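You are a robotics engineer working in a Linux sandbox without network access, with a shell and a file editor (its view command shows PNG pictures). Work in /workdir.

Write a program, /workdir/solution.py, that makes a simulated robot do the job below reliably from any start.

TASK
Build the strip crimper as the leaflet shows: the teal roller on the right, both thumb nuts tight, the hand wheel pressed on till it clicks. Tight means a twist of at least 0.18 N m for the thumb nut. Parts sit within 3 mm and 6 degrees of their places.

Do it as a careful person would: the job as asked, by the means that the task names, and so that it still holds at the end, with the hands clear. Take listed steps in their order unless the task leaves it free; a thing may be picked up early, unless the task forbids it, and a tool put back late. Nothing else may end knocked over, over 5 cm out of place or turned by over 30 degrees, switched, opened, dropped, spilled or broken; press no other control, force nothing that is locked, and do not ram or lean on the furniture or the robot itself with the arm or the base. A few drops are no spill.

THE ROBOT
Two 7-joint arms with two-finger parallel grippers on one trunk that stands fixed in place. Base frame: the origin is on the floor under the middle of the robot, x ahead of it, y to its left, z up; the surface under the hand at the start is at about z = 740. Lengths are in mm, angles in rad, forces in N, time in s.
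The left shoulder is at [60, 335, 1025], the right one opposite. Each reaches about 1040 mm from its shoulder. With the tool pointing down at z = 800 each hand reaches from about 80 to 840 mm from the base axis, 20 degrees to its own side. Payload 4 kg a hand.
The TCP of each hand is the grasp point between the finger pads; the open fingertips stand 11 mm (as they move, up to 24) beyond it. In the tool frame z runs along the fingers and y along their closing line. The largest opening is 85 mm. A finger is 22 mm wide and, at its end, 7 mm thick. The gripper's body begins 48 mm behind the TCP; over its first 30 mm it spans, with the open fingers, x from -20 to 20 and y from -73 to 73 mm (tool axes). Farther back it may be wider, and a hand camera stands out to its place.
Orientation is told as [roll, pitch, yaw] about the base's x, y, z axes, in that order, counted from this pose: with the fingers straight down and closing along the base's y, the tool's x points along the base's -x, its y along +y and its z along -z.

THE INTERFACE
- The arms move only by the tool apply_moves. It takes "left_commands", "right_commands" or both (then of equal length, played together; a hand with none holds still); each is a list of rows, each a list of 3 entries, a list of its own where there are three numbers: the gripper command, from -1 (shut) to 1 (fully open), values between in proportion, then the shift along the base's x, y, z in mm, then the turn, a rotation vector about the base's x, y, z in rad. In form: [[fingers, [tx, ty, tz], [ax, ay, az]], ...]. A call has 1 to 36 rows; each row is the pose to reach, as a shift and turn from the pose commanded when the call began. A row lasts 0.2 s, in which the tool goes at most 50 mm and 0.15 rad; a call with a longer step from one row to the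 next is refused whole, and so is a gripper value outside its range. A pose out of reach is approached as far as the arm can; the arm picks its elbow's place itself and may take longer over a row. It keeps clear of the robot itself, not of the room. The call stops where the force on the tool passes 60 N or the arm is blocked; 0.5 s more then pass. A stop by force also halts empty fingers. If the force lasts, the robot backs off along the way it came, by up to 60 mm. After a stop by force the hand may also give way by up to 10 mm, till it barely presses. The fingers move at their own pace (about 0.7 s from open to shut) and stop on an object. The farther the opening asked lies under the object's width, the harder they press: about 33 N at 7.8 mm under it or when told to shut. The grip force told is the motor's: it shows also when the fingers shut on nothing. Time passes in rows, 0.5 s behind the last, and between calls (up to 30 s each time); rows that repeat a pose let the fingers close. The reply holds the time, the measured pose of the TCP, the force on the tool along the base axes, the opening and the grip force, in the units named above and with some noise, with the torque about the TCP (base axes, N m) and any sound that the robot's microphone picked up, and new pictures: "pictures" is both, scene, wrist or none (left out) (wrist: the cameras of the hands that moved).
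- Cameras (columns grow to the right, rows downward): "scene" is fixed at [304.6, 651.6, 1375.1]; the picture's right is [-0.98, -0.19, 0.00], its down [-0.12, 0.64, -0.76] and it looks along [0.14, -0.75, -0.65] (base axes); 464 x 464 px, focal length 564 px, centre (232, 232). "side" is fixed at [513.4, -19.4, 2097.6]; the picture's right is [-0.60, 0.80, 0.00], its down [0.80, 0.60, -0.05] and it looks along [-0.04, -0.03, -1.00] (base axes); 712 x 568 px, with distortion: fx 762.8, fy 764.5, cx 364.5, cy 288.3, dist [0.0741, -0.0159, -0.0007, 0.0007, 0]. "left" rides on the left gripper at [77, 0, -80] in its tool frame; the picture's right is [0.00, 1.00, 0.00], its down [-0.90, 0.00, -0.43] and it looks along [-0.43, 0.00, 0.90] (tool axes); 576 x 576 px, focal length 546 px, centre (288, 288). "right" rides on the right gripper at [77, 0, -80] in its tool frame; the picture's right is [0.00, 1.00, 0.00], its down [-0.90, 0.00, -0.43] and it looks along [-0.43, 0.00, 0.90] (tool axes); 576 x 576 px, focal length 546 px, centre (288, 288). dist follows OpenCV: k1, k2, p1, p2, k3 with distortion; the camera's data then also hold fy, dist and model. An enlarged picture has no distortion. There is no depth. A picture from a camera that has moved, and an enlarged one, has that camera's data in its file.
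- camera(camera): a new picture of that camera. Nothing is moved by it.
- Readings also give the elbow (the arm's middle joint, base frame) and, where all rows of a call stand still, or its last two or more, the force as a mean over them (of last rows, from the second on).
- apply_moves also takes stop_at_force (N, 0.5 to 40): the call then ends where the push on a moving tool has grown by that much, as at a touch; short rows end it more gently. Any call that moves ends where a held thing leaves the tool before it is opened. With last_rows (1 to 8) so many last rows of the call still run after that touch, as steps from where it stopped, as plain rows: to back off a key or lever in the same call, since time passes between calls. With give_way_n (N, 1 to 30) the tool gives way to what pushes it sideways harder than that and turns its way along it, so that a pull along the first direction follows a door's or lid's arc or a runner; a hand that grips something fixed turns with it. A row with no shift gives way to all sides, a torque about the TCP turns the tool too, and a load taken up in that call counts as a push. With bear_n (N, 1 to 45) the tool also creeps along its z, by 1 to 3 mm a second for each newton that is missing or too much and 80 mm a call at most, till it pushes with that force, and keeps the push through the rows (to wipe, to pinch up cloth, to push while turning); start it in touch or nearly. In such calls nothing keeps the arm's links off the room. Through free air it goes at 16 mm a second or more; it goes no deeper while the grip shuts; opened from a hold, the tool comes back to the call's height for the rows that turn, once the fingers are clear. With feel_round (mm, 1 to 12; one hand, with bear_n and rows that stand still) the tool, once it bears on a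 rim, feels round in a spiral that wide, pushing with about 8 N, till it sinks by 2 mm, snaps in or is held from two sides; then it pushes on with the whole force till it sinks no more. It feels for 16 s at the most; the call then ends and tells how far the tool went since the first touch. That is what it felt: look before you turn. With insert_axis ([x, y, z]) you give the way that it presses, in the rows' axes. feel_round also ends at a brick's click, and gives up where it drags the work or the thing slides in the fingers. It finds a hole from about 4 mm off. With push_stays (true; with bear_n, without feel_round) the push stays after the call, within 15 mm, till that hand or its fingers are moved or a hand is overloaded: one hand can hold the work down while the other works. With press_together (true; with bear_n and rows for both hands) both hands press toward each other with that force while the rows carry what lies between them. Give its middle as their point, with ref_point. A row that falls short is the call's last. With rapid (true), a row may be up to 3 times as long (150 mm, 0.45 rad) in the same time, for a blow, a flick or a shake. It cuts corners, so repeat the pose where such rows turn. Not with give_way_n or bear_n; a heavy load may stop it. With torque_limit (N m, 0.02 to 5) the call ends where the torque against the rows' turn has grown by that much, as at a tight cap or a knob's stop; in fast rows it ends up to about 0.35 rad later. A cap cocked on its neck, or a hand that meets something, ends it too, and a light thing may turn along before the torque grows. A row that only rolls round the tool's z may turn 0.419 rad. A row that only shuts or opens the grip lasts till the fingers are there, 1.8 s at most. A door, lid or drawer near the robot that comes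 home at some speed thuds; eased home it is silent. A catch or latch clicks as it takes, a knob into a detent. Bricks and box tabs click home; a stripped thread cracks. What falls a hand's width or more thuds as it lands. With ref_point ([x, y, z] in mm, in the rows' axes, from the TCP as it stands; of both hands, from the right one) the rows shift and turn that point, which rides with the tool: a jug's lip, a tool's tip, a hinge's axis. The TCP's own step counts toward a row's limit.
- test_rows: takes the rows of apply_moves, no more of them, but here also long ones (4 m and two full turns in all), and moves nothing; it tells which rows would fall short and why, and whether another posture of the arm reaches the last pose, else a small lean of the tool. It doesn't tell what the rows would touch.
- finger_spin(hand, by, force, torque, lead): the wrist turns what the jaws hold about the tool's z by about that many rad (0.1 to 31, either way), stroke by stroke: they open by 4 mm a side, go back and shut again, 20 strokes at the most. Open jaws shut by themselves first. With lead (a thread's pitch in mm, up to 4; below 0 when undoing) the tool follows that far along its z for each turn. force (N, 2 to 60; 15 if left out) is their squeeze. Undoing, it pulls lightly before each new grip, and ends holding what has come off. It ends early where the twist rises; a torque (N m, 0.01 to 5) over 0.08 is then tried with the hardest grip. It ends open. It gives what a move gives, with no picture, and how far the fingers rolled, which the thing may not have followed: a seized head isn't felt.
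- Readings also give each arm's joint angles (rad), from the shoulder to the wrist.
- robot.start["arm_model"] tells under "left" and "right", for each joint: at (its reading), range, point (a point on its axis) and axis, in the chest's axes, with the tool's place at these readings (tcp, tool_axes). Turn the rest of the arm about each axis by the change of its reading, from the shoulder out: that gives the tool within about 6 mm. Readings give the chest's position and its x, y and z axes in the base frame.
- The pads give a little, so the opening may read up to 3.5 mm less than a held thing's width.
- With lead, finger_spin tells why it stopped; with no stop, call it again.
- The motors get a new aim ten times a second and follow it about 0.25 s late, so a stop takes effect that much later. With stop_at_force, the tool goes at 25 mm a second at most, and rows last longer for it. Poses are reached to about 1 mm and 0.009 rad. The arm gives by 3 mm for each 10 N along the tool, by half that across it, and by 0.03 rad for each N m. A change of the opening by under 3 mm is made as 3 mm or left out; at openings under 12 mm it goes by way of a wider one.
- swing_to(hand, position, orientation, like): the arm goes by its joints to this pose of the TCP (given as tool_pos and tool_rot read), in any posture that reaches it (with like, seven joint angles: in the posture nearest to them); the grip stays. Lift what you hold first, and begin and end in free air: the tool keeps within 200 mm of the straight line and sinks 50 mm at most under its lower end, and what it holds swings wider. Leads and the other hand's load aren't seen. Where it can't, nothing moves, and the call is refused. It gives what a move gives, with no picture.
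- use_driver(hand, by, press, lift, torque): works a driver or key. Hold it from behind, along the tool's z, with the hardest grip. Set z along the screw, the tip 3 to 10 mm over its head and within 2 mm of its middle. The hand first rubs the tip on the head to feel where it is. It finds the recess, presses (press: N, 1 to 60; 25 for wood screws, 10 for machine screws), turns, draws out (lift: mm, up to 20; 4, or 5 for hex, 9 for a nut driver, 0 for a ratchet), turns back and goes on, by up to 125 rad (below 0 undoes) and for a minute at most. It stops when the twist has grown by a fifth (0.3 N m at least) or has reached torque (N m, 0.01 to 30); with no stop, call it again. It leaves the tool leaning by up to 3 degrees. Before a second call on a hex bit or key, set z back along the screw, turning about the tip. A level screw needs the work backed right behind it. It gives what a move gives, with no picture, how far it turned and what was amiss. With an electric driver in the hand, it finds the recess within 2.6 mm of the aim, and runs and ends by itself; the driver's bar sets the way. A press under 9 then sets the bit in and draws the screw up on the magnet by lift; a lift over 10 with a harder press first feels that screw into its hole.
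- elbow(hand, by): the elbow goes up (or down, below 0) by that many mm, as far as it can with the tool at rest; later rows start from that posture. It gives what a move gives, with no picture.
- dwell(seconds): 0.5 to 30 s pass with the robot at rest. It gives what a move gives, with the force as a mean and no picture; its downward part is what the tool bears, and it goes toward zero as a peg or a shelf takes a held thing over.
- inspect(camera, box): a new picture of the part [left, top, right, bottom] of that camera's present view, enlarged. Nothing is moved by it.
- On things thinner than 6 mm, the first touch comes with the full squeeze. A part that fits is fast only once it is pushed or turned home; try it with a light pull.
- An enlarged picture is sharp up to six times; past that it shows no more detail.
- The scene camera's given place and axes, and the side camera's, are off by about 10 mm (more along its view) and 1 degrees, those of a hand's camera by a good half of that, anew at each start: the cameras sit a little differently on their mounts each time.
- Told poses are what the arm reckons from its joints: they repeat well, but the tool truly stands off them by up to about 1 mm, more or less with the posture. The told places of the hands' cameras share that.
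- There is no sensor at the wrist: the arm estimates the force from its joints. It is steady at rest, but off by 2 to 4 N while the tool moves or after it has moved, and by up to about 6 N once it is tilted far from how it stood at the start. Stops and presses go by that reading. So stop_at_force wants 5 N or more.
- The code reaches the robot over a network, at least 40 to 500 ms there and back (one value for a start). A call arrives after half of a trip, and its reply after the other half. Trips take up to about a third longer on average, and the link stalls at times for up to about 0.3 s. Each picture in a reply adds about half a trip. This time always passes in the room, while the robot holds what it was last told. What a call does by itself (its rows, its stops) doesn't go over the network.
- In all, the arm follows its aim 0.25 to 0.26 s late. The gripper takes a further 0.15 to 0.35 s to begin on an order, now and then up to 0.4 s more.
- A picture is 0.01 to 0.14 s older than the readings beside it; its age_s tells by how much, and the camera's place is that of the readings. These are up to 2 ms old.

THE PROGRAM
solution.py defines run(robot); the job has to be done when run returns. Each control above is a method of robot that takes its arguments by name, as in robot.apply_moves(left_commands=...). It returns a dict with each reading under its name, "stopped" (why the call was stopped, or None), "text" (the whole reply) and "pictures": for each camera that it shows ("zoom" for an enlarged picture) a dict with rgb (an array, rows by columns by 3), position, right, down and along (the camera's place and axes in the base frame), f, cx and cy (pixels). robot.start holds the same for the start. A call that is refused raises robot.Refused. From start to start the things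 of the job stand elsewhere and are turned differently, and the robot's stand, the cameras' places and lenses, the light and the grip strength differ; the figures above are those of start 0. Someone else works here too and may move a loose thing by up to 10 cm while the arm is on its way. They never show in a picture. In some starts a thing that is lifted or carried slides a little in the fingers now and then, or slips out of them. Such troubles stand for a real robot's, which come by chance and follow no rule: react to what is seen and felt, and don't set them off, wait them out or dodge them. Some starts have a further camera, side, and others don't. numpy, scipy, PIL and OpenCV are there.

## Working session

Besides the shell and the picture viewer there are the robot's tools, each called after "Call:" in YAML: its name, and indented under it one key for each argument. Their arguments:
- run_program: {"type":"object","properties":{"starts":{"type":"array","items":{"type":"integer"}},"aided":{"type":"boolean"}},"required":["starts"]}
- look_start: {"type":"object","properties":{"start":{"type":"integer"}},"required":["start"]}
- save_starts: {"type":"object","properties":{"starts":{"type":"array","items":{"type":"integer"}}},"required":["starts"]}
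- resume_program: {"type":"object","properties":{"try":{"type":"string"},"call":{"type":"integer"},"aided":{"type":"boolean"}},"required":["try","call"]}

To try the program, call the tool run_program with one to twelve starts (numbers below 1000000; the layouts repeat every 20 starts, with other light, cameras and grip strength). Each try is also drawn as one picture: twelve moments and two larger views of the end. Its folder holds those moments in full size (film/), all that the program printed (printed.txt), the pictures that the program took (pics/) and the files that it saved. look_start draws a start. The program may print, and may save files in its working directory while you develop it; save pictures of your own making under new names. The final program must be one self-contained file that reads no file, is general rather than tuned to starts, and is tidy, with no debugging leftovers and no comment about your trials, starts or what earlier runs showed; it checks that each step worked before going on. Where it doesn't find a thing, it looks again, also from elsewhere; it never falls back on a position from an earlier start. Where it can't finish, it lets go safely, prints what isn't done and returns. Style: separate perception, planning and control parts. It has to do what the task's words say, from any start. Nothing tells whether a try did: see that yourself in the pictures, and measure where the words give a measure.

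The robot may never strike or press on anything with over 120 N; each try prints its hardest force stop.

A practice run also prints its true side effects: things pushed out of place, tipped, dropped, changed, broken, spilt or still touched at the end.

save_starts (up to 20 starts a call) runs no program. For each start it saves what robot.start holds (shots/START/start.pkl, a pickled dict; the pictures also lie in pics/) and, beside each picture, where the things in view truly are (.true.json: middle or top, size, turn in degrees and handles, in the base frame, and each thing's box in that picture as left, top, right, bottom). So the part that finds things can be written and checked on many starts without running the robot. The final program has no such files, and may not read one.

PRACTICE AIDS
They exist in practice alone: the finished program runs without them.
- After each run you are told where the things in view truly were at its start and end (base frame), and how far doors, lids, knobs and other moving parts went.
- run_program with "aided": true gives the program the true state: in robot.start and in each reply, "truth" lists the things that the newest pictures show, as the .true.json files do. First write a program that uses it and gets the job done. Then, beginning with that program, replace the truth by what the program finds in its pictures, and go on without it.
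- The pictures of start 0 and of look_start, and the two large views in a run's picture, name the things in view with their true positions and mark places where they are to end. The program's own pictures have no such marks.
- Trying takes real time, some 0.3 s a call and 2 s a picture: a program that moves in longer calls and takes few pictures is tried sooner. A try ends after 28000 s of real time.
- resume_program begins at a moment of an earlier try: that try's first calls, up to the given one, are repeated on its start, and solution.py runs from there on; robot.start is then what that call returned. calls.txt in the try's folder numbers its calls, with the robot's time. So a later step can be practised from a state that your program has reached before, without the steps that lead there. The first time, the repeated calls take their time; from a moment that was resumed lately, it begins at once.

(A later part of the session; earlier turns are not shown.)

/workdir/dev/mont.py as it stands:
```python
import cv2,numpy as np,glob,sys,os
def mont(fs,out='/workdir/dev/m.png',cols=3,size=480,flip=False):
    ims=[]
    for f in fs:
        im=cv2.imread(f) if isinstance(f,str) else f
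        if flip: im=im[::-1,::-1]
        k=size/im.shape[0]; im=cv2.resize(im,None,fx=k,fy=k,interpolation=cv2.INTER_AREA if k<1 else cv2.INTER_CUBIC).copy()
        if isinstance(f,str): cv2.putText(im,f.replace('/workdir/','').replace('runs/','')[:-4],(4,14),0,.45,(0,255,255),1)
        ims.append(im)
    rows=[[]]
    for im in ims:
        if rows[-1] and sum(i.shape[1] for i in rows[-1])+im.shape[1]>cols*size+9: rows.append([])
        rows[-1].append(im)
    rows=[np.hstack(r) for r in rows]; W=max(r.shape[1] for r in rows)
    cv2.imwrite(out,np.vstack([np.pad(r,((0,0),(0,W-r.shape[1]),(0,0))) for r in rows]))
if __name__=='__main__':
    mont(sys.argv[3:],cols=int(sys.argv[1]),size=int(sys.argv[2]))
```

```bash
cd /workdir; cat src/j_handling.py src/k_job.py
```

```text
# =============================================================================
# Control: picking parts up and setting them down
# =============================================================================

class Handler:
    def __init__(self, rig, scout, world):
        self.rig, self.scout, self.world = rig, scout, world

    def fetch(self, seat):
        """Picks up a part for the seat, with a grip fit to build it in or else to turn it over."""
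        world = self.world
        parts = [part for part in world.loose if part.kind is seat.kind]
        if not parts:
            raise Lost(f'no {seat.kind.name} was found')
        in_the_way = [part for part in parts if (abs(carry(inverse(world.base), part.place)[:2]) < (90, 65)).all()]
        for choice, direct in product((in_the_way, parts), (True, False)):
            plans = []
            for part, hand in product(choice, self.rig.hands):
                relief = world.relief(part)
                targets = (seat_targets(world, seat) if direct else
                           table_targets(world, relief, hand.arm, part.kind, part.place))
                grip = best_grip(hand.arm, relief, part, targets, seat.kind.lean if direct else np.pi)
                if grip:
                    plans.append((grip.cost + 0.5 * (hand is not self.rig.working), hand, part, grip))
            if plans:
                _, hand, part, grip = min(plans, key=lambda plan: plan[0])
                with shunning(hand.arm, part.pose @ grip.pose):
                    self.pick(hand, part, grip)
                return
        world.loose = [part for part in world.loose if part not in parts]
        raise Lost(f'the {seat.kind.name} cannot be gripped where it lies')

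    def approach(self, hand, part, grip):
        """Brings the open fingers just short of the part, looking twice on the way; gives the part's pose."""
        kind, relief, pictures = part.kind, self.world.relief(part), []
        pose = shifted(part.pose, (relief.resting(part) - part.pose)[:3, 3] / 2)
        screens = self.world.screens(part.place, 40, part)
        goal = pose @ grip.pose
        standoff = (carry(inverse(goal) @ pose, kind.shape.points)[:, 2].min() - fingertip(grip.opening) - 8) * goal[:3, 2]
        self.rig.travel(hand, shifted(goal, standoff + 45 * Z))
        hand.set_opening(grip.opening)
        for nearer in (False, True):
            if nearer and not hand.feel(shifted(pose @ grip.pose, standoff), 5, 10):
                raise Setback(f'something is in the way of the {kind.name}')
            pictures.append(hand.look(pose[:3, 3], view_size(kind) * 0.8))
            share, pose = confirm_part(pictures, kind, pose, screens, relief)
            if share < 0.33 or np.linalg.norm(pose[:3, 3] - part.place) > 8:
                self.world.loose.remove(part)
                self.scout.doubt(kind, part.place)
                raise Lost(f'the {kind.name} is no longer where it was')
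        return pose

    def pick(self, hand, part, grip):
        kind, pose = part.kind, self.approach(hand, part, grip)
        self.world.loose.remove(part)
        goal = pose @ grip.pose
        grazing = self.world.relief().gaps(carry(goal, gripper_points(grip.opening, grip.width)[0]), 0).min() < 1.3
        aim = hand.allowing_for_lag(goal)
        if not hand.feel(shifted(aim, -4 * grazing * Z), 1 if grazing else 2):
            hand.play([shifted(hand.aim, 1.2 * Z)], 1)
        elif grazing:
            hand.play([aim], 1)
        if np.linalg.norm((hand.pose - goal)[:3, 3]) > 4.5:
            raise Lost(f'the fingers met something beside the {kind.name}')
        held = inverse(upended(kind, inverse(pose) @ hand.pose))
        held[1, 3] = 0
        if not hand.take(Thing(kind.name, held), grip.width):
            self.scout.doubt(kind, part.place)
            raise Lost(f'the fingers missed the {kind.name}')
        self.rig.rise(hand)
        self.check_hold(hand)

    def check_hold(self, hand):
        """Measures how the part sits between the fingers; gives the picture."""
        kind = hand.held.kind
        if not hand.holds():
            raise Lost(f'the {kind.name} slipped out of the fingers')
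        picture = hand.look(carry(hand.pose, hand.held.place), view_size(kind) * 0.8)
        share, pose = measure_held(picture, kind, hand.held.pose)
        if share > 0.3:
            hand.held.pose = pose
        return picture

    def target_for(self, hand, targets):
        return best_target(hand.arm, self.world.relief(), inverse(hand.held.pose), hand.width, targets)[1]

    def set_down(self, hand):
        """Sets the held part on a free spot, and measures it there."""
        kind, world = hand.held.kind, self.world
        target = self.target_for(hand, table_targets(world, world.relief(), hand.arm, kind, hand.pose[:3, 3]))
        if target is None:
            raise Setback(f'there is no place to set the {kind.name} down')
        with shunning(hand.arm, target @ inverse(hand.held.pose)):
            self.rig.travel(hand, target @ inverse(hand.held.pose))
            self.check_hold(hand)
            goal = target @ inverse(hand.held.pose)
            if not hand.feel(shifted(goal, 6 * Z), 4, 8):
                raise Setback(f'the spot for the {kind.name} is not free')
        hand.feel(hand.allowing_for_lag(shifted(goal, -9 * Z)), 0.7, 5)
        hand.let_go()
        if not self.scout.examine(kind, target[:3, 3]):
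            raise Lost(f'the {kind.name} is not where it was set down')
# =============================================================================
# Control: the job
# =============================================================================

ATTEMPTS = 12
TIGHT_TORQUE, FINAL_TORQUE = 0.21, 0.29
PRESS_FORCES = (30, 39)


class Job:
    def __init__(self, robot):
        self.world = World()
        self.rig = Rig(robot, self.world)
        self.scout = Scout(self.rig, self.world)
        self.handler = Handler(self.rig, self.scout, self.world)
        self.to_do = list(STEPS)
        self.stale = True

    # ------------------------------------------------------------- putting a part on its seat

    def bring(self, seat):
        """Gets a part onto its seat, setting it down and gripping it anew as often as that takes."""
        for _ in range(7):
            if not self.rig.holder:
                if self.adopt(seat):
                    return
                self.handler.fetch(seat)
            hand = self.rig.holder
            fit = angle_between(hand.held.pose[:3, 2], -Z) < seat.kind.lean + 0.35
            target = self.handler.target_for(hand, seat_targets(self.world, seat, 2.5)) if fit else None
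            if target is None:
                self.handler.set_down(hand)
                continue
            with shunning(hand.arm, target @ inverse(hand.held.pose)):
                if self.mount(hand, seat, heading((inverse(self.world.base) @ target)[:, 0])):
                    return
        raise Setback(f'no good grip on the {seat.kind.name} was found')

    def mount(self, hand, seat, spin):
        """Lowers the held part onto its seat and lets go; false if it has shifted too much for the plan."""
        depth, planned = seat.mouth - seat.floor, hand.held.pose
        low_enough, deepest = seat.catch + seat.slack + 1.5, seat.catch - seat.push / 2

        def tool_at(rise):
            return shifted(self.world.home(seat, spin) @ inverse(hand.held.pose), rise * Z)

        def rise_left():
            return (hand.pose - tool_at(0))[2, 3]

        def views():
            pictures = [self.handler.check_hold(hand), hand.look()]
            for picture in pictures:
                picture.screens += hand.load_screens()
            return pictures

        self.rig.forget_clicks()
        self.rig.travel(hand, tool_at(depth + 10))
        far = views()[1:]
        self.scout.locate_base(far)
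        if (np.linalg.norm(deviation(hand.held.pose, planned), axis=1) > (5, 0.15)).any():
            return False
        for attempt in range(3):
            hand.feel(tool_at(depth + 7), 4, 10)
            hand.play([hand.aim], 1)
            self.scout.locate_base(far + views(), reaches=(1.5, 0.8, 0.5, 0.3))
            hand.play(straight(hand.aim, hand.allowing_for_lag(tool_at(depth + 2.5)), 1.5), 2)
            hand.feel(hand.allowing_for_lag(tool_at(deepest)), force=seat.push)
            if hand.holds() and rise_left() > low_enough:
                hand.feel_round()
                hand.feel(shifted(hand.aim, min(-1, deepest - rise_left()) * Z), force=seat.push)
            if not hand.holds() or rise_left() < low_enough:
                break
            hand.follow(straight(hand.aim, shifted(hand.aim, (depth + 12 - rise_left()) * Z), 3))
            if seat.kind.name == 'teal roller':
                spin += (-1) ** attempt * (attempt + 1) * TOOTH_PITCH / 5
        else:
            self.handler.set_down(hand)
            raise Setback(f'the {seat.label} does not go home')
        hand.let_go()
        self.verify(hand, seat, spin)
        return True

    def verify(self, hand, seat, spin=0.0):
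        """Checks in pictures that a part sits on its seat, and notes it as built in."""
        world, kind = self.world, seat.kind
        world.built.pop(seat.label, None)
        self.rig.rise(hand)
        hand.set_opening(max(hand.opening, 60))
        home = world.home(seat, spin)
        spot, size = home[:3, 3], max(100, view_size(kind))
        pictures = [hand.look(spot, size)]
        for second_look in (False, True):
            if second_look:
                pictures = self.scout.close_views(spot, size) or pictures
                self.scout.locate_base([self.rig.working.look()])
                home = world.home(seat, spin)
            share, pose = measure_built(pictures, kind, home, world.screens(spot, 40), {0, 4, seat.catch})
            if share > SURE and self.note_built(seat, pose):
                return
        if not self.scout.examine(kind, spot) or not self.adopt(seat):
            raise Lost(f'the {seat.label} is not on its seat')

    def note_built(self, seat, pose):
        """Notes a part in that pose as built in, if it is on the seat."""
        kind, local = seat.kind, inverse(self.world.base) @ pose
        if kind.reversible and local[2, 2] < 0:
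            local = local @ frame(axes=turn(np.pi * X))
        offset, spin = (local - seat.pose())[:3, 3], heading(local[:, 0])
        highest = 10 if seat.catch else 2
        if (np.hypot(*offset[:2]) > 3.5 or not -2.5 < offset[2] < highest or angle_between(local[:3, 2], Z) > 0.09
                or kind.period >= np.pi and abs(wrap(spin, kind.period)) > 0.09):
            return False
        self.world.built[seat.label] = Thing(kind.name, seat.pose(spin, offset[2] if seat.catch else 0))
        return True

    def adopt(self, seat):
        """Counts a loose part as built in if it already sits on the seat."""
        for part in self.world.loose:
            if part.kind is seat.kind and self.note_built(seat, part.pose):
                self.world.loose.remove(part)
                return True
        return False

    # ------------------------------------------------------------- making a part fast

    def rise_of(self, seat):
        return (self.world.built[seat.label].pose - seat.pose())[2, 3]

    def stand_over(self, seat, height, opening):
        """Brings a hand over a seated part; gives it, and its pose with the fingertips at that height of the part."""
        def spot():
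            return carry(self.world.home(seat), (0, 0, self.rise_of(seat) + height + fingertip(opening)))

        relief = self.world.relief()
        plans = [(*best_station(hand.arm, relief, spot() + 12 * Z, hand.aim, opening), hand) for hand in self.rig.hands]
        _, tool, hand = min(plans, key=lambda plan: plan[0] + 2 * (plan[2] is not self.rig.working))
        self.rig.travel(hand, shifted(tool, 15 * Z))
        self.scout.locate_base([hand.look()])
        hand.set_opening(opening)
        return hand, hand.allowing_for_lag(frame(spot(), tool[:3, :3]))

    def screw_on(self, seat):
        hand, goal = self.stand_over(seat, -1, 36)
        if not hand.feel(goal, 2):
            raise Setback(f'the fingers met something beside the {seat.label}')
        tight, rise, turns = False, self.rise_of(seat), 0
        for _ in range(6):
            more, tight = hand.spin(2 * np.pi * np.clip(rise + 2 - turns, 1, 4), TIGHT_TORQUE)
            turns += more
            if tight or turns > rise + 3:
                break
            hand.feel(shifted(hand.aim, ((goal - hand.aim)[2, 3] - min(turns, rise)) * Z))
        if tight and turns < rise - 3.5:  # it binds before it is down
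            hand.spin(-5, FINAL_TORQUE)
            tight = False
        elif tight:
            hand.spin(1, FINAL_TORQUE)
        hand.set_opening(36)
        self.verify(hand, seat)
        if not tight or self.rise_of(seat) > 3.2:
            raise Setback(f'the {seat.label} is not screwed tight')

    def press_on(self, seat):
        hand, goal = self.stand_over(seat, seat.kind.height / 2, 0)
        hand.feel(shifted(goal, 3 * Z), 2)
        for force in PRESS_FORCES:
            if not self.rig.clicked:
                hand.feel(shifted(goal, -(self.rise_of(seat) + 16) * Z), 0.9, force)
                hand.follow(straight(hand.aim, shifted(goal, 5 * Z), 3))
        self.verify(hand, seat)
        if self.rise_of(seat) > (2.5 if self.rig.clicked else 0.5):
            raise Setback(f'the {seat.label} has not clicked home')

    # ------------------------------------------------------------- the whole

    def persist(self, label, action, *arguments):
        """Repeats an action until it works, looking round again after anything was lost."""
        for attempt in range(ATTEMPTS):
            try:
                if attempt:
                    self.get_clear()
                return action(*arguments)
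            except Setback as setback:
                print(f'{label}: {setback}')
                self.stale |= isinstance(setback, Lost) or attempt % 2 == 1
        raise Setback(f'giving up on the {label}')

    def get_clear(self):
        hand = self.rig.working
        hand.play([hand.aim], 3)
        if not hand.holds():
            hand.set_opening(min(85, max(hand.opening + 5, 14)))
        self.rig.rise(hand)

    def do_step(self, seat):
        if self.stale or self.scout.missing(seat.kind.name):
            self.scout.survey()
            self.stale = False
        if seat.label not in self.world.built:
            self.bring(seat)
        if seat.kind.name == 'nut':
            self.screw_on(seat)
        elif seat.kind.name == 'wheel':
            self.press_on(seat)

    def build(self):
        while self.to_do:
            self.persist(self.to_do[0].label, self.do_step, self.to_do[0])
            self.to_do.pop(0)

    def finish(self):
        """Sets down what is still held and takes the hands clear."""
        if self.rig.holder:
            self.handler.set_down(self.rig.holder)
        self.rig.park(self.rig.working)


def run(robot):
    job = Job(robot)
    with suppress(Setback):
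        job.persist('cameras', job.scout.calibrate)
        job.build()
    with suppress(Setback):
        job.persist('way out', job.finish)
    print('Not done: ' + ', '.join(seat.label for seat in job.to_do) if job.to_do else 'The crimper is built.')
```

```bash
cd /workdir; cat dev/x_log.py dev/x_drop.py dev/lg.sh dev/lib.py dev/sub.py; ls runs | tail -20
```

```text
import pickle as _pk, time as _time, traceback as _tb, os as _os
np.set_printoptions(precision=2,suppress=True,linewidth=220)
_LOG=open('log.txt','w'); _S=dict(calls=0,n=0,t=0,truth=[],job=None)
def L(*a):
    print('[%d %.0fs]'%(_S['calls'],_S['t']),*a,file=_LOG,flush=True)
class Spy:
    def __init__(s,robot): s.robot=robot; s.start=robot.start; s.Refused=robot.Refused
    def __getattr__(s,n):
        def f(**k):
            r=getattr(s.robot,n)(**k); _S['calls']+=1; _S['t']=r.get('t',_S['t']); _S['truth']=r.get('truth') or _S['truth']
            extra=[l for l in r['text'].split('\n') if not l.startswith(('t:','left_','right_','chest','left joints','right joints','picture','stopped','stops so','truth'))and l.strip() and '.png' not in l]
            opts={a:b for a,b in k.items() if not a.endswith('commands')}
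            if n not in('camera','inspect') and (r.get('stopped') or extra or n=='finger_spin' or 'bear_n' in k):
                h=k.get('hand') or ('left' if 'left_commands' in k else 'right')
                L('   ',n,opts,'|',(r.get('stopped')or'')[:(70 if 'as much as was asked' in (r.get('stopped')or'') else 400)],'|',extra,'F',r.get(h+'_wrist_force'),'T',r.get(h+'_torque'),'P',r.get(h+'_tool_pos'),'w',r.get(h+'_opening'))
            return r
        return f
def _draw(pic,shape,pose,screens=()):
    im=pic.rgb[:,:,::-1].copy()
    idx=shape.visible_edges(pose,pic.eye,[*pic.screens,*screens])
    for u in pic.project(carry(pose,shape.points[idx])):
        if abs(u).max()<1e4: cv2.circle(im,tuple(int(round(v*16)) for v in u),14,(255,0,255),-1,cv2.LINE_AA,4)
    return im
def _save(tag,pics,shape,pose,screens,data):
    _S['n']+=1; name='d%03d_%s'%(_S['n'],tag.replace(' ','-'))
    cv2.imwrite(name+'.jpg',np.hstack([_draw(p,shape,pose,screens) for p in pics]),[cv2.IMWRITE_JPEG_QUALITY,88])
    _pk.dump(dict(pics=[dict(jpg=cv2.imencode('.jpg',p.rgb,[cv2.IMWRITE_JPEG_QUALITY,96])[1],tool=p.tool,f=p.focal,c=p.centre+.5,mount=p.camera.mount,screens=[s.astype(np.float32) for s in p.screens],tint=p.camera.tint) for p in pics],pose=pose,screens=[s.astype(np.float32) for s in screens],**data),open(name+'.pkl','wb'))
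    return name[:4]
def _wrap(name,after):
    f=globals()[name]
    def g(*a,**k):
        t=_time.process_time(); r=f(*a,**k); after(r,_time.process_time()-t,*a,**k); return r
    globals()[name]=g
def _tilt(p): return round(np.degrees(angle_between(p[:3,2],Z)),1)
_NAMES={'axle pin':'pin','thick washer':'washer','short fluted roller':"yellow roller",'necked fluted roller':"teal roller",'slotted strip guide':'guide','spacer':'spacer','top plate':'plate','thumb nut':'nut','hand wheel':'wheel','crimper base':'base'}
def _err(name,pose):
    T=[t for t in _S['truth'] if _NAMES.get(t['name'])==name]
    if not T: return ''
    t=min(T,key=lambda t:np.linalg.norm(pose[:3,3]-t['centre']))
    return 'ERR %s truetilt %s'%((pose[:3,3]-t['centre']).round(1),t.get('tilt'))
_D=[1,1,1,57,57,57]
def _dev(a,b): return (deviation(a,b).ravel()*_D).round(1)
_wrap('measure_part',lambda r,t,pics,kind,spot,screens,rel:L(_save('part_'+kind.name,pics,kind.shape,r[1],screens,dict(kind=kind.name,start=spot)),'part',kind.name,'%.2f'%r[0],r[1][:3,3].round(1),'tilt',_tilt(r[1]),_err(kind.name,r[1])))
_wrap('confirm_part',lambda r,t,pics,kind,pose,screens,rel:L(_save('confirm_'+kind.name,pics,kind.shape,r[1],screens,dict(kind=kind.name,start=pose)),'confirm',kind.name,'%.2f'%r[0],_dev(r[1],pose),_err(kind.name,r[1])))
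_wrap('measure_held',lambda r,t,pic,kind,exp:L(_save('held_'+kind.name,[pic],kind.shape,pic.tool@r[1],(),dict(kind=kind.name,start=exp)),'held',kind.name,'%.2f'%r[0],r[1][:3,3].round(1),'d',_dev(r[1],exp),_err(kind.name,pic.tool@r[1]),'SLID' if (np.linalg.norm(deviation(r[1],exp),axis=1)>(1.5,.03)).any() else ''))
_wrap('measure_base',lambda r,t,pics,pose,screens,**k:L(_save('base',pics,SHAPES['base'],r[1],screens,dict(start=pose)),'base','%.2f'%r[0],r[1][:3,3].round(1),'d',_dev(r[1],pose)))
_wrap('measure_built',lambda r,t,pics,kind,home,screens,rises:L(_save('built_'+kind.name,pics,kind.shape,r[1],screens,dict(kind=kind.name,start=home)),'built',kind.name,'%.2f'%r[0],'d',_dev(r[1],home),_err(kind.name,r[1])))
_wrap('measure_mount',lambda r,t,p,o:L('mount %.2f'%r[1],o,_dev(r[0],CAMERA_MOUNT)))
_wrap('sightings',lambda r,t,p,k,kn,rel:L('sightings',k.name,[s[:2].round().astype(int).tolist() for s in r[:7]]))
_wrap('refine_mount',lambda r,t,p,*a:L('refined',r,'mount',_dev(p[0].camera.mount,CAMERA_MOUNT),'told',_dev(p[0].camera.told_mount,CAMERA_MOUNT)))
_wrap('settle_flat',lambda r,t,p,*a:len(p)==1 and L('  flat %.2f'%r[0],r[1][:2,3].round(2)))
def _method(cls,name,before=None,after=None):
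    f=getattr(cls,name)
    def g(*a,**k):
        if before: before(*a,**k)
        r=f(*a,**k)
        if after: after(r,*a,**k)
        return r
    setattr(cls,name,g)
def _world(w): return dict(fixtures=dict(w.fixtures),loose=[(p.name,p.pose) for p in w.loose],built={k:(p.name,p.pose) for k,p in w.built.items()},bare=w.bare_table)
def _state(job,seat):
    import resource; L('=====',seat.label,'rss',resource.getrusage(resource.RUSAGE_SELF).ru_maxrss//1024); _S['job']=job; rig=job.rig
    _pk.dump(dict(**_world(job.world),start={k:v for k,v in rig.hands[0].robot.start.items() if k in('arm_model','pictures')},to_do=len(job.to_do),stale=job.stale,surveys=job.scout.surveys,
      working=rig.working.side,hands=[dict(cam=dict(h.camera.__dict__),offsets=h.offsets,fingers=h.fingers,aim=h.aim,width=h.width,held=h.held and (h.held.name,h.held.pose),reply={k:v for k,v in h.reply.items() if k not in('pictures','truth')}) for h in rig.hands]),open('state_%d.pkl'%_S['calls'],'wb'))
def _survey(sc,pics):
    _S['n']+=1; L('SURVEY s%03d'%_S['n'])
    _pk.dump(dict(**_world(sc.world),screens=[],pics=[dict(jpg=cv2.imencode('.jpg',p.rgb,[cv2.IMWRITE_JPEG_QUALITY,97])[1],tool=p.tool,f=p.focal,c=p.centre+.5,mount=p.camera.mount,screens=[s.astype(np.float32) for s in p.screens],tint=p.camera.tint) for p in pics]),open('s%03d.pkl'%_S['n'],'wb'))
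_method(Scout,'map_table',_survey,lambda r,sc,p:L('fixtures',[(n,v[:2,3].round().tolist(),round(np.degrees(heading(v[:,0])))) for n,v in sc.world.fixtures.items()]))
_method(Job,'do_step',_state)
_method(Handler,'pick',lambda j,h,p,g:L('pick',h.side,p.name,p.place.round(),'cost %.1f open %.0f'%(g.cost,g.opening),'yaw,tilt',(lambda y,t:(round(y,2),t.round(2)))(*yaw_and_tilt((p.pose@g.pose)[:3,:3]))))
_method(Handler,'set_down',lambda j,h:L('SET_DOWN'))
_method(Handler,'target_for',after=lambda r,j,h,t:L('target',None if r is None else (r[:3,3].round(),_tilt(r))))
_method(Hand,'take',after=lambda r,h,p,w:L('take',r,h.opening,w))
def _mount(j,h,seat,spin): _S['m']=(j,seat,spin)
_method(Job,'mount',_mount)
def _where(h):
    if _S.get('m') and h.held and h.held.kind is _S['m'][1].kind:
        j,seat,spin=_S['m']; d=_dev(h.pose@h.held.pose,j.world.home(seat,spin))
        return d if np.hypot(*d[:2])<10 else None
_method(Hand,'feel',after=lambda r,h,*a,**k:_where(h) is not None and L('feel',r,'off home',_where(h)))
_print=print
def print(*a,**k):
    if 'file' in k or str(a[0]).startswith(('Not done','The crimper','Traceback','giving')) or 'File "' in str(a[0]): _print(*a,**k)
    if 'file' not in k: L('PRINT',*a)
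_run=run
def run(robot):
    try:
        if not globals().get('RESUME'): return _run(Spy(robot))
        st=_pk.load(open(RESUME,'rb')); spy=Spy(robot); _S['calls']=int(RESUME.split('_')[-1][:-4])
        spy.start={**st['hands'][0]['reply'],**st['hands'][1]['reply'],**st['start']}
        job=Job(spy); w=job.world; w.fixtures=st['fixtures']; w.loose=[Thing(*p) for p in st['loose']]; w.built={k:Thing(*p) for k,p in st['built'].items()}; w.bare_table=st['bare']
        job.to_do=list(STEPS[-st.get('to_do',14-len(w.built)):]); job.stale=st.get('stale',False); job.scout.surveys=st.get('surveys',1); job.scout.unaligned=[]; _S['job']=job
        for h,d in zip(job.rig.hands,st['hands']):
            h.__dict__.update(d); h.camera.__dict__.update(d['cam'] if 'cam' in d else dict(told_mount=CAMERA_MOUNT,mount=CAMERA_MOUNT@d['mount_error'],tint=d['tint'])); h.held=d['held'] and Thing(*d['held']); h.read(d['reply'])
            if h.side==st['working']: job.rig.working=h
        resumed(job)
    except Exception:
        print(_tb.format_exc()[-900:])
def resumed(job):
    try: job.build()
    except Setback as s: print(s.args[0])
    job.finish(); print('Not done %d'%len(job.to_do))
# practice only: lets go of carried parts now and then, to exercise the recovery
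_rng=None; _DROPS=dict(n=0,last={}); DROP_P=0.3; DROP_MAX=5
_follow=Hand.follow
def _dropping(hand,poses,rest=2):
    global _rng
    if _rng is None: _rng=np.random.default_rng(int(abs(hand.robot.start['left_tool_pos'][0]*10+hand.camera.mount[0,3]*1000)))
    poses=list(poses)
    if hand.held and len(poses)>=5 and _DROPS['n']<DROP_MAX and not _DROPS['last'].get(hand.held.name) and _rng.random()<DROP_P/2:
        k=int(_rng.integers(2,len(poses)-1)); _DROPS['n']+=1; _DROPS['last'][hand.held.name]=1
        _follow(hand,poses[:k],0)
        hand.fingers=float(np.interp(hand.width+9,OPENINGS,FINGER_COMMANDS)); hand.play(poses[k:k+3],1)
        L('DROPPED',hand.held.name,'at',carry(hand.pose,hand.held.place).round())
        raise Setback('test drop')
    return _follow(hand,poses,rest)
Hand.follow=_dropping
#!/bin/bash
# usage: lg.sh run_dir from_pattern nlines
sed -e 's/stopped in row \([0-9]*\) ([a-z]* hand): the force on the tool changed[^|]*|/F@\1 |/' -e 's/apply_moves //' -e "s/{'stop_at_force': \([0-9]*\)}/saf\1/" -e 's/ | \[\] / /' -e 's/  */ /g' /workdir/runs/$1/log.txt | grep -A${3:-40} -m1 -- "$2" | cut -c1-${4:-260}
import os; os.environ['OMP_NUM_THREADS']=os.environ['OPENBLAS_NUM_THREADS']='1'
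import glob,pickle,sys,os,json
_g=globals()
for _f in sorted(glob.glob('/workdir/src/*.py')):
    exec(compile(open(_f).read(),_f,'exec'),_g)
sys.path.insert(0,'/workdir/dev')
from mont import mont
np.set_printoptions(precision=3,suppress=True,linewidth=200)
def draw(pic,items,k=1,screens=()):
    im=cv2.resize(pic.rgb[:,:,::-1].copy(),None,fx=k,fy=k,interpolation=cv2.INTER_CUBIC)
    for shape,pose in items:
        idx=shape.visible_edges(pose,pic.eye,[*pic.screens,*screens])
        for u in (pic.project(carry(pose,shape.points[idx]))+.5)*k-.5:
            if abs(u).max()<1e4: cv2.circle(im,tuple(int(round(v*16)) for v in u),12,(255,0,255),-1,cv2.LINE_AA,4)
    return im
def unlog(l):
    if 'tool' not in l: l=dict(l,tool=l['told']@inverse(CAMERA_MOUNT),mount=CAMERA_MOUNT@l['fix'])
    c=Camera(l['mount']); c.tint=l.get('tint'); t=l['tool']@l['mount']
    p=Picture(dict(rgb=cv2.imdecode(l['jpg'],1),position=t[:3,3],right=t[:3,0],down=t[:3,1],along=t[:3,2],f=l['f'],cx=l['c'][0],cy=l['c'][1]),c)
    p.screens=[s.astype(float) for s in l['screens']]; return p
NAMES={'axle pin':'pin','thick washer':'washer','short fluted roller':"yellow roller",'necked fluted roller':"teal roller",'slotted strip guide':'guide','spacer':'spacer','top plate':'plate','thumb nut':'nut','hand wheel':'wheel','crimper base':'base'}
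def dbg(f):
    d=pickle.load(open(f,'rb'))
    d['pics']=[unlog(l) for l in d['pics']]; d['screens']=[s.astype(float) for s in d['screens']]; d['file']=f
    return d
def world(st):
    w=World(); w.fixtures=st['fixtures']; w.loose=[Thing(*p) for p in st['loose']]; w.built={k:Thing(*p) for k,p in st['built'].items()}; w.bare_table=st['bare']; return w
def state(f):
    st=pickle.load(open(f,'rb')); w=World(); w.fixtures=st['fixtures']; w.loose=[Thing(*p) for p in st['loose']]; w.built={k:Thing(*p) for k,p in st['built'].items()}; w.bare_table=st['bare']
    arms=[Arm(st['start']['arm_model'][s],np.array([0,0,1025])) for s in('left','right')] if 'start' in st else None
    return st,w,arms
def sub(p,*pairs):
    p='/workdir/'+p; s=open(p).read()
    for a,b in pairs:
        assert a in s,(p,a)
        s=s.replace(a,b)
    open(p,'w').write(s)
def between(p,a,b,new):
    p='/workdir/'+p; s=open(p).read()
    i=s.index(a); j=s.index(b,i) if b else len(s)
    open(p,'w').write(s[:i]+new+s[j:])
018_start21
019_start35
020_start35
021_start35
022_start21
022_start22
022_start24
022_start27
022_start29
022_start30
022_start31
022_start36
023_start21
023_start23
023_start26
023_start28
023_start32
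023_start33
023_start34
023_start35
```

```bash
cd /workdir; for s in 21 23 26 28 32 33 34 35; do echo == $s; cat runs/023_start$s/printed.txt | cut -c1-160 | head -40; done
```

```text
== 21
The crimper is built.
== 23
The crimper is built.
== 26
The crimper is built.
== 28
The crimper is built.
== 32
The crimper is built.
== 33
The crimper is built.
== 34
Not done: right axle pin, left washer, right washer, yellow roller, teal roller, far strip guide, near strip guide, left spacer, right spacer, top plate, left t
== 35
Not done: hand wheel
```

```bash
cd /workdir; for s in 21 23 26 28 32 33 35; do echo == $s; grep -E "PRINT|DROPPED|mount [0-9]|refined" runs/023_start$s/log.txt | cut -c1-130 | grep -v "test drop"; done
```

```text
== 21
[9 17s] mount 0.89 59.1 [-2.3 -3.2 -7.3  0.2  0.1 -0.2]
[14 24s] mount 0.86 45.1 [-2.4 -3.  -7.2  0.2  0.1 -0.1]
[19 33s] mount 0.82 67.2 [-2.2 -3.2 -7.5  0.2  0.1 -0.2]
[26 44s] mount 0.81 59.1 [-8.  -4.8  0.7  0.2  0.1  0.5]
[31 52s] mount 0.81 45.1 [-8.1 -4.7  0.7  0.2  0.1  0.5]
[36 60s] mount 0.86 68.3 [-7.8 -4.8  0.4  0.2  0.1  0.5]
[88 147s] refined True mount [-2.2 -3.  -7.2  0.3  0.1 -0.2] told [ 0.1 -0.   0.  -0.  -0.1 -0. ]
[99 166s] refined True mount [-7.8 -4.6  0.5  0.3  0.   0.6] told [ 4.2 -0.1  2.   0.  -0.  -0.1]
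[191 327s] DROPPED pin at [470. 340. 846.]
[316 546s] PRINT right washer: the left arm was stopped: stopped in row 4 (left hand): the held thing left the tool; the commanded
[365 617s] PRINT right washer: the fingers missed the washer
[432 718s] PRINT right washer: the left arm was stopped: stopped in row 4 (left hand): the held thing left the tool; the commanded
[515 852s] PRINT yellow roller: the left arm was stopped: stopped in row 7 (left hand): the held thing left the tool; the commande
[567 934s] DROPPED yellow roller at [490. 125. 840.]
[714 1205s] DROPPED guide at [461. 430. 840.]
[843 1438s] DROPPED plate at [ 445. -104.  833.]
[1023 2100s] PRINT The crimper is built.
== 23
[5 9s] mount 0.86 59.2 [ 1.8 -3.3 -0.5 -0.1 -0.1  0.2]
[10 18s] mount 0.84 45.2 [ 2.  -3.  -0.6 -0.1 -0.2  0.4]
[15 27s] mount 0.58 67.2 [ 1.7 -3.3 -3.3 -0.  -0.1  0.1]
[29 57s] mount 0.91 59.2 [ 1.6  0.9 -8.7 -0.6 -0.   0.3]
[34 65s] mount 0.85 45.2 [ 1.7  0.8 -8.6 -0.6 -0.1  0.2]
[39 74s] mount 0.91 67.2 [ 1.7  0.9 -8.7 -0.6 -0.1  0.3]
[85 157s] refined True mount [ 1.8 -3.3 -0.5 -0.1 -0.1  0.2] told [-0.1  0.  -0.1 -0.  -0.   0. ]
[104 206s] refined True mount [ 1.9  0.7 -8.5 -0.7 -0.2  0.3] told [ 0.1  0.2 -0.1  0.  -0.1  0. ]
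[404 830s] DROPPED spacer at [ 495. -146.  842.]
[466 944s] PRINT left spacer: the right arm was stopped: stopped in row 3 (right hand): the held thing left the tool; the commande
[525 1050s] PRINT left spacer: the fingers met something beside the spacer
[589 1166s] PRINT left spacer: the fingers met something beside the spacer
[642 1264s] PRINT left spacer: the right arm was stopped: stopped in row 13 (right hand): the held thing left the tool; the comman
[726 1435s] PRINT left spacer: the spot for the spacer is not free
[903 1790s] DROPPED plate at [ 502. -107.  833.]
[977 1913s] PRINT top plate: the top plate is not on its seat
[1145 2588s] PRINT The crimper is built.
== 26
[9 20s] mount 0.83 59.2 [-4.5 -4.2  4.5 -0.3  0.1  0.1]
[14 29s] mount 0.89 45.2 [-4.4 -4.2  4.6 -0.3  0.1  0.1]
[19 38s] mount 0.88 67.2 [-4.5 -4.2  4.6 -0.3  0.1  0.1]
[34 73s] mount 0.84 59.2 [ 2.1 -8.6 -3.2  0.4  0.3  0. ]
[39 82s] mount 0.77 45.2 [ 2.2 -8.5 -3.2  0.4  0.3  0. ]
[44 92s] mount 0.86 67.2 [ 1.9 -8.6 -3.2  0.4  0.4  0. ]
[89 178s] refined True mount [-4.5 -4.2  4.5 -0.3  0.1  0.1] told [-0.  -0.1 -0.1 -0.  -0.   0. ]
[108 220s] refined True mount [ 1.4 -8.5 -3.7  0.4  0.8  0.1] told [-0.  -0.1 -0.1  0.  -0.  -0. ]
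[191 393s] DROPPED pin at [511. -74. 853.]
[338 696s] DROPPED washer at [517.   6. 796.]
[561 1182s] DROPPED spacer at [ 458. -241.  842.]
[682 1424s] PRINT top plate: the right arm was stopped: stopped in row 6 (right hand): the held thing left the tool; the commanded
[736 1521s] DROPPED plate at [ 519. -340.  799.]
[818 1666s] PRINT top plate: the top plate is not on its seat
[898 1827s] DROPPED nut at [ 398. -334.  836.]
[990 2194s] PRINT right thumb nut: the right arm was stopped: stopped in row 12 (right hand): the held thing left the tool; the co
[1100 2410s] PRINT right thumb nut: the right arm was stopped: stopped in row 4 (right hand): the held thing left the tool; the co
[1300 2988s] PRINT The crimper is built.
== 28
[5 9s] mount 0.93 59.1 [ 5.8 -1.8 -5.2 -0.   0.1 -0.5]
[10 16s] mount 0.73 45.1 [ 6.  -1.7 -5.2 -0.   0.1 -0.4]
[15 24s] mount 0.88 67.2 [ 5.9 -1.8 -5.3 -0.   0.1 -0.5]
[31 54s] mount 0.92 59.1 [ 4.7 -4.2 -2.1 -0.  -0.1 -0.1]
[36 62s] mount 0.84 45.1 [ 4.6 -3.9 -2.   0.  -0.1  0.1]
[41 70s] mount 0.78 67.2 [ 4.7 -4.3 -2.2 -0.  -0.1 -0.1]
[85 138s] refined True mount [ 5.4 -2.  -5.6 -0.1  0.4 -0.6] told [ 0.  -0.1  0.  -0.  -0.  -0.1]
[104 173s] refined True mount [ 5.3 -3.7 -1.6  0.1 -0.5  0.1] told [-0.1 -0.1 -0.  -0.  -0.  -0.1]
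[310 529s] DROPPED teal roller at [433. 283. 816.]
[389 659s] DROPPED guide at [443. 180. 847.]
[480 812s] PRINT near strip guide: the right arm was stopped: stopped in row 3 (right hand): the held thing left the tool; the com
[628 1062s] DROPPED spacer at [ 575. -362.  837.]
[690 1148s] PRINT right spacer: the spacer is no longer where it was
[880 1645s] DROPPED nut at [ 302. -202.  835.]
[937 1730s] PRINT right thumb nut: the fingers met something beside the nut
[1120 2208s] PRINT The crimper is built.
== 32
[8 16s] mount 0.63 59.2 [-0.   2.2 -2.9 -0.1  0.  -0.4]
[13 24s] mount 0.83 45.2 [-0.1  2.1  0.8 -0.2 -0.1 -0.5]
[18 33s] mount 0.92 67.2 [-0.3  2.5  0.8 -0.1 -0.  -0.4]
[25 45s] mount 0.86 59.2 [ 3.3 -2.2 -8.1  0.1 -0.1 -0.3]
[30 53s] mount 0.78 45.2 [ 3.5 -2.  -8.   0.1 -0.1 -0.2]
[35 62s] mount 0.88 68.5 [ 3.8 -2.3 -8.5  0.1 -0.2 -0.3]
[89 161s] refined True mount [ 0.1  2.2  1.2 -0.2 -0.3 -0.5] told [-0.1  0.  -0.3  0.  -0.  -0. ]
[101 183s] refined True mount [ 4.1 -2.3 -8.2  0.1 -0.4 -0.3] told [-0.1  0.  -0.1 -0.  -0.  -0. ]
[198 369s] PRINT left axle pin: the left arm was stopped: stopped in row 3 (left hand): the held thing left the tool; the commande
[298 562s] DROPPED washer at [477.  34. 834.]
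[424 802s] DROPPED teal roller at [471.  66. 852.]
[776 1865s] PRINT The crimper is built.
== 33
[4 6s] mount 0.78 59.1 [-0.6 -0.5  3.5 -0.1 -0.1  0. ]
[9 14s] mount 0.67 45.3 [-0.9 -0.6  3.7 -0.1 -0.   0.2]
[14 21s] mount 0.68 68.4 [-0.6 -0.7  3.4 -0.1 -0.   0. ]
[28 48s] mount 0.91 59.1 [-3.2 -2.4 -1.1  0.   0.  -0.3]
[33 56s] mount 0.86 45.3 [-3.  -2.3 -1.3  0.   0.  -0.2]
[38 63s] mount 0.88 67.2 [-3.1 -2.4 -1.3  0.   0.  -0.3]
[84 131s] refined True mount [-0.7 -0.6  3.4 -0.1 -0.   0. ] told [ 0.1 -0.  -0.1 -0.  -0.   0. ]
[103 166s] refined True mount [-3.3 -2.5 -1.2 -0.   0.1 -0.3] told [ 0.1 -0.1  0.1 -0.  -0.   0. ]
[196 323s] DROPPED pin at [487. -28. 854.]
[511 874s] DROPPED spacer at [ 497. -314.  836.]
[678 1358s] DROPPED nut at [ 384. -282.  802.]
[792 1712s] PRINT The crimper is built.
== 35
[15 30s] mount 0.84 59.1 [ 3.5  6.   3.2  0.1  0.  -0. ]
[20 39s] mount 0.84 45.3 [ 3.3  5.8  3.3  0.1  0.  -0.2]
[25 47s] mount 0.92 68.4 [ 3.7  6.   3.1  0.1 -0.  -0. ]
[39 74s] mount 0.91 59.1 [-3.6 -4.4  2.5 -0.3  0.   0.2]
[44 82s] mount 0.85 45.3 [-3.3 -4.3  2.4 -0.2 -0.   0.3]
[49 91s] mount 0.85 67.2 [-3.5 -4.3  2.4 -0.3  0.   0.2]
[95 166s] refined True mount [ 3.8  6.   3.2  0.1 -0.1 -0. ] told [-0.1  0.   0.1  0.  -0.  -0. ]
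[114 203s] refined True mount [-3.6 -4.4  2.5 -0.3  0.   0.2] told [-0.  -0.1 -0.1 -0.  -0.   0. ]
[325 594s] DROPPED teal roller at [469.  85. 831.]
[440 790s] PRINT near strip guide: the left arm was stopped: stopped in row 1 (left hand): the held thing left the tool; the comma
[577 1046s] DROPPED spacer at [ 402. -482.  843.]
[722 1302s] DROPPED nut at [ 318. -248.  828.]
[862 1910s] DROPPED wheel at [ 303. -384.  818.]
[903 1960s] PRINT hand wheel: no wheel was found
[933 2000s] PRINT hand wheel: no wheel was found
[962 2038s] PRINT hand wheel: no wheel was found
[991 2076s] PRINT hand wheel: no wheel was found
[1022 2118s] PRINT hand wheel: no wheel was found
[1052 2156s] PRINT hand wheel: no wheel was found
[1082 2196s] PRINT hand wheel: no wheel was found
[1111 2233s] PRINT hand wheel: no wheel was found
[1140 2270s] PRINT hand wheel: no wheel was found
[1171 2313s] PRINT hand wheel: no wheel was found
[1201 2353s] PRINT hand wheel: no wheel was found
[1202 2360s] PRINT Not done: hand wheel
```

```bash
cd /workdir; dev/lg.sh 023_start34 "===== left axle" 140 170 | grep -v "^\[[0-9 s]*\] *flat\|fixtures\|SURVEY" | cut -c1-170
```

```text
[41 73s] ===== left axle pin rss 135
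[45 80s] elbow {'hand': 'left', 'by': 200} | | ['left hand out of reach, approached as far as the arm can: row 1'] F [-0.3, -0.1, -0.3] T [-0.09, -0.01, 0.08] P [401.5, 7
[47 82s] elbow {'hand': 'left', 'by': 200} | | ['left hand out of reach, approached as far as the arm can: row 1'] F [-0.7, 0.9, 0.1] T [-0.16, -0.16, 0.04] P [380.2, 49.
[62 101s] elbow {'hand': 'right', 'by': 200} | | ['right hand out of reach, approached as far as the arm can: row 1'] F [-1.8, 1.2, -0.9] T [-0.12, -0.28, 0.17] P [470.1,
[64 104s] elbow {'hand': 'right', 'by': 200} | | ['right hand out of reach, approached as far as the arm can: row 1'] F [-0.8, -0.9, 0.0] T [0.15, -0.11, 0.21] P [401.2, 
[86 144s] refined True mount [ 5.1 -1. -11.3 -0.2 -0. 0.1] told [-0.2 0.1 -0. -0. -0.1 -0. ]
[105 181s] refined True mount [-0.1 -3.9 8.4 0.3 -0.5 0.4] told [ 0.1 -0.3 0.1 -0. -0.1 -0.1]
[105 181s] sightings teal roller [[557, 146]]
[109 188s] d004 part teal roller 0.77 [558.5 145.7 771. ] tilt 0.1 ERR [ 0.5 0.7 -0. ] truetilt 0
[109 188s] sightings plate [[621, -272]]
[114 198s] d005 part plate 0.90 [ 616.7 -279.9 762.2] tilt 0.1 ERR [1.7 0.1 0.2] truetilt 0
[114 198s] sightings guide [[490, 265], [412, 247]]
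[119 208s] d006 part guide 0.72 [485.1 264.4 765.7] tilt 0.2 ERR [ 1.1 1.4 -1.3] truetilt 0
[124 214s] d007 part guide 0.65 [409.4 244.7 758.7] tilt 0.6 ERR [ 0.4 0.7 -0.3] truetilt 0
[124 214s] sightings wheel [[506, -338]]
[130 224s] d008 part wheel 0.89 [ 506.5 -337.9 758.9] tilt 0.3 ERR [ 1.5 0.1 -0.1] truetilt 0
[130 224s] sightings yellow roller [[557, 380], [481, -273], [390, -211]]
[135 232s] d009 part yellow roller 0.85 [557.8 379.3 750.6] tilt 0.1 ERR [-0.2 0.3 -0.4] truetilt 0
[135 232s] sightings nut [[481, -275], [391, -212]]
[140 240s] d010 part nut 0.75 [ 481.5 -273.9 754.4] tilt 0.6 ERR [1.5 0.1 0.4] truetilt 0
[145 246s] d011 part nut 0.78 [ 391.1 -213.6 745.6] tilt 0.8 ERR [ 1.1 -0.6 -0.4] truetilt 0
[145 246s] sightings washer [[621, 140], [622, 178], [392, -212], [483, -272]]
[151 257s] d012 part washer 0.74 [622.3 139.5 757.7] tilt 0.5 ERR [ 0.3 1.5 -0.3] truetilt 0
[155 262s] d013 part washer 0.73 [623. 177.3 757.7] tilt 0.5 ERR [ 1. 1.3 -0.3] truetilt 0
[155 262s] sightings spacer [[508, -413], [550, -265], [526, -86], [507, 24], [527, -28], [512, 47], [600, -15]]
[160 270s] d014 part spacer 0.79 [ 506.6 -413. 753.1] tilt 0.4 ERR [1.6 0. 0.1] truetilt 0
[164 276s] d015 part spacer 0.77 [ 546.6 -264.5 761.7] tilt 0.4 ERR [1.6 0.5 0.7] truetilt 0
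[164 276s] sightings pin [[617, 226], [618, 272], [577, -77], [558, 36], [528, -116], [615, -242], [599, -64]]
[169 284s] d016 part pin 0.80 [624.8 271.5 771.5] tilt 0.6 ERR [ 0.8 1.5 -0.5] truetilt 0
[173 289s] d017 part pin 0.83 [623.7 226.4 771.7] tilt 0.6 ERR [ 0.7 1.4 -0.3] truetilt 0
[173 289s] pick left pin [624. 226. 772.] cost 0.2 open 21 yaw,tilt (2.88, array([ 0., -0., 0.]))
[178 311s] d018 confirm pin 0.77 [ 0.4 0. -0. 0.1 -0. 0.1] ERR [ 1. 1.4 -0.3] truetilt 0
[180 314s] d019 confirm pin 0.68 [-0.1 -0. 0.1 -0. -0. -0. ] ERR [ 0.9 1.4 -0.2] truetilt 0
[182 320s] take True 8.0 8
[184 323s] d020 held pin 0.70 [-0.1 -0.1 31. ] d [-0.3 -0.1 -0.1 -0.2 -0.1 0. ] ERR [1.1 0.3 0.2] truetilt 0 
[184 323s] target (array([568., -5., 774.]), np.float64(0.1))
[186 327s] d021 held pin 0.79 [-1.4 -0.1 32.7] d [-1.3 0.1 1.7 0. 0.7 -0.1] ERR [ 0.4 1.7 -1.3] truetilt 0 SLID
[187 327s] d022 base 0.87 [570.9 -21.7 763. ] d [-0.4 0.1 -0.3 0. -0. 0.1]
[188 332s] feel True off home [ 0.5 -0.3 21.6 -0. -0.1 -0.1]
[190 333s] d023 held pin 0.71 [-1.3 -0.1 32.6] d [ 0.1 -0. -0.1 0.1 0.1 -0. ] ERR [ 0.5 1.6 -1.8] truetilt 1 
[191 333s] d024 base 0.86 [570.8 -21.7 763.1] d [-0.1 -0.1 0.1 -0.1 0. 0. ]
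[193 341s] feel True off home [-0.1 -0. -0.8 0.1 -0.2 -0.1]
[197 347s] d025 built pin 0.82 d [-0. -0. 0. 0.1 -0.1 -0. ] ERR [ 0.7 1.3 -0.8] truetilt 0
[197 347s] ===== right axle pin rss 323
[197 347s] pick left pin [625. 272. 772.] cost 0.0 open 21 yaw,tilt (-3.14, array([ 0., -0., 0.]))
[201 360s] d026 confirm pin 0.79 [-0.4 0.4 0. 0.1 -0. 0.2] ERR [ 0.4 0.9 -0.5] truetilt 0
[203 364s] d027 confirm pin 0.69 [ 0. 0.1 -0. 0. -0. 0.1] ERR [ 0.4 1. -0.5] truetilt 0
[205 370s] take True 8.0 8
[207 373s] d028 held pin 0.73 [-0. -0.1 31.2] d [-0. -0.1 0. -0.2 0.2 0. ] ERR [-0.2 0.2 0. ] truetilt 0 
[207 373s] target (array([574., -39., 774.]), np.float64(0.0))
[209 377s] DROPPED pin at [617. 95. 852.]
[209 377s] PRINT right axle pin: test drop
[211 380s] ===== right axle pin rss 323
[243 422s] sightings pin [[639, 82], [558, 36], [623, 124], [579, -79], [501, 11], [341, 366], [484, 37]]
[248 432s] d030 part pin 0.00 [624.2 272.8 770.3] tilt 0.0 ERR [-14.8 191.8 26.3] truetilt 90
[252 439s] d031 part pin 0.00 [623.5 227.8 770.2] tilt 0.0 ERR [-15.5 146.8 26.2] truetilt 90
[256 446s] d032 part pin 0.50 [639.5 83.2 744. ] tilt 90.0 ERR [0.5 2.2 0. ] truetilt 90
[256 446s] pick left pin [640. 83. 744.] cost 13.3 open 21 yaw,tilt (-1.94, array([-0.57, 0.22, 0. ]))
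[264 462s] d033 confirm pin 0.40 [ 0.3 -3.1 0.1 -0. 0. 1.4] ERR [ 0.9 -0.8 0. ] truetilt 90
[266 466s] d034 confirm pin 0.31 [-0.1 -0.9 0. 0. -0. -1.4] ERR [ 0.7 -1.7 0. ] truetilt 90
[266 466s] PRINT right axle pin: the pin is no longer where it was
[269 472s] ===== right axle pin rss 350
[304 518s] sightings pin [[558, 34], [639, 82], [623, 124], [576, -73], [520, -103], [515, -75], [376, -619]]
[308 527s] d036 part pin 0.25 [559.2 35.8 784.7] tilt 4.1 ERR [-7.8 41.8 11.7] truetilt 0
[314 540s] d037 part pin 0.30 [612.3 120.6 790. ] tilt 19.3 ERR [-26.7 39.6 46. ] truetilt 90
[319 552s] d038 part pin 0.29 [582.5 -78.9 782.1] tilt 0.3 ERR [ 15.5 -72.9 9.1] truetilt 0
[323 559s] d039 part pin 0.15 [529.3 -86.9 756.8] tilt 70.3 ERR [-37.7 -80.9 -16.2] truetilt 0
[327 567s] d040 part pin 0.00 [515.1 -75.2 764. ] tilt 0.0 ERR [-51.9 -69.2 -9. ] truetilt 0
[327 567s] PRINT right axle pin: no pin was found
[329 572s] ===== right axle pin rss 350
[357 606s] sightings nut []
[357 606s] sightings pin [[556, 40], [638, 83], [621, 124], [580, -81], [733, -210], [525, -110], [606, 30]]
[367 626s] elbow {'hand': 'right', 'by': 200} | | ['right hand out of reach, approached as far as the arm can: row 1'] F [-0.9, -0.1, -1.0] T [0.16, -0.26, 0.06] P [672.0
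[369 629s] d042 part pin 0.34 [ 746.2 -191.3 768.6] tilt 33.5 ERR [ 179.2 -185.3 -4.4] truetilt 0
[377 646s] elbow {'hand': 'right', 'by': 200} | | ['right hand out of reach, approached as far as the arm can: row 1'] F [-1.2, 1.4, -1.6] T [-0.35, -0.14, 0.04] P [523.3
[378 646s] d043 part pin 0.00 [605.9 30.3 786. ] tilt 0.0 ERR [38.9 36.3 13. ] truetilt 0
[383 655s] d044 part pin 0.00 [ 393.8 -208.2 747.8] tilt 0.0 ERR [-173.2 -202.2 -25.2] truetilt 0
[389 666s] d045 part pin 0.00 [617.2 293.2 784. ] tilt 0.0 ERR [-21.8 212.2 40. ] truetilt 90
[399 685s] elbow {'hand': 'left', 'by': 200} | | ['left hand out of reach, approached as far as the arm can: row 1'] F [-0.5, 0.5, 0.8] T [-0.07, 0.06, 0.07] P [632.4, 59
[401 687s] d046 part pin 0.14 [710.4 605.2 749.6] tilt 79.8 ERR [ 71.4 524.2 5.6] truetilt 90
[401 687s] PRINT right axle pin: no pin was found
[403 693s] ===== right axle pin rss 350
[410 705s] elbow {'hand': 'left', 'by': 200} | | ['left hand out of reach, approached as far as the arm can: row 1'] F [0.3, -0.1, -0.2] T [0.08, 0.13, -0.02] P [509.1, 9
[414 711s] elbow {'hand': 'left', 'by': 200} | | ['left hand out of reach, approached as far as the arm can: row 1'] F [-1.3, 0.8, 0.2] T [-0.14, -0.06, 0.03] P [370.4, -
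[441 745s] sightings nut [[390, -212]]
[446 755s] d048 part nut 0.80 [ 391.2 -213.3 746.6] tilt 0.7 ERR [ 1.2 -0.3 0.6] truetilt 0
[446 755s] sightings pin [[639, 83], [556, 37], [623, 124], [576, -76], [324, -390], [494, 27], [514, -104]]
[451 764s] d049 part pin 0.08 [ 354.7 -374.7 766.6] tilt 22.7 ERR [-212.3 -368.7 -6.4] truetilt 0
[456 774s] d050 part pin 0.00 [493.9 27.3 764. ] tilt 0.0 ERR [-73.1 33.3 -9. ] truetilt 0
[464 791s] d051 part pin 0.18 [337.2 340.9 776.2] tilt 50.2 ERR [-301.8 259.9 32.2] truetilt 90
[468 797s] d052 part pin 0.00 [340.6 217.4 746. ] tilt 0.0 ERR [-226.4 223.4 -27. ] truetilt 0
[472 804s] d053 part pin 0.67 [508.4 20.4 753.6] tilt 90.0 ERR [-58.6 26.4 -19.4] truetilt 0
[472 804s] PRINT right axle pin: the pin cannot be gripped where it lies
[474 814s] ===== right axle pin rss 357
[479 822s] elbow {'hand': 'left', 'by': 200} | | ['left hand out of reach, approached as far as the arm can: row 1'] F [0.2, 0.1, -0.8] T [-0.01, 0.13, -0.1] P [379.5, 50
[505 852s] sightings pin [[639, 83], [558, 35], [577, -77], [622, 124], [525, -112], [616, -235], [601, -68]]
[509 861s] d055 part pin 0.00 [ 615.6 -234.6 788. ] tilt 0.0 ERR [ 48.6 -228.6 15. ] truetilt 0
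[513 868s] d056 part pin 0.11 [577.5 -73.4 800.9] tilt 13.7 ERR [ 10.5 -67.4 27.9] truetilt 0
[519 881s] d057 part pin 0.26 [621.1 163.4 759.4] tilt 85.1 ERR [-17.9 82.4 15.4] truetilt 90
[523 889s] d058 part pin 0.00 [624. 273. 770.4] tilt 0.0 ERR [-15. 192. 26.4] truetilt 90
[527 896s] d059 part pin 0.00 [623.4 228. 770.4] tilt 0.0 ERR [-15.6 147. 26.4] truetilt 90
[527 896s] PRINT right axle pin: no pin was found
[529 901s] ===== right axle pin rss 357
[558 936s] sightings pin [[558, 35], [639, 82], [623, 124], [495, 13], [579, -79], [342, 366], [789, -205]]
[562 947s] d061 part pin 0.00 [495.2 12.9 764. ] tilt 0.0 ERR [-71.8 18.9 -9. ] truetilt 0
[569 962s] d062 part pin 0.32 [335.1 376.1 759.4] tilt 93.4 ERR [-303.9 295.1 15.4] truetilt 90
[582 990s] elbow {'hand': 'right', 'by': 200} | | ['right hand out of reach, approached as far as the arm can: row 1'] F [-1.1, 0.8, -0.9] T [-0.08, -0.33, -0.11] P [739.
[583 990s] d063 part pin 0.03 [ 768.8 -205.2 764.5] tilt 69.1 ERR [ 201.8 -199.2 -8.5] truetilt 0
[589 1002s] d064 part pin 0.15 [ 330. -421.1 788.7] tilt 17.1 ERR [-237. -415.1 15.7] truetilt 0
[593 1012s] d065 part pin 0.00 [516. -88.8 764. ] tilt 0.0 ERR [-51. -82.8 -9. ] truetilt 0
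[593 1012s] PRINT right axle pin: no pin was found
```

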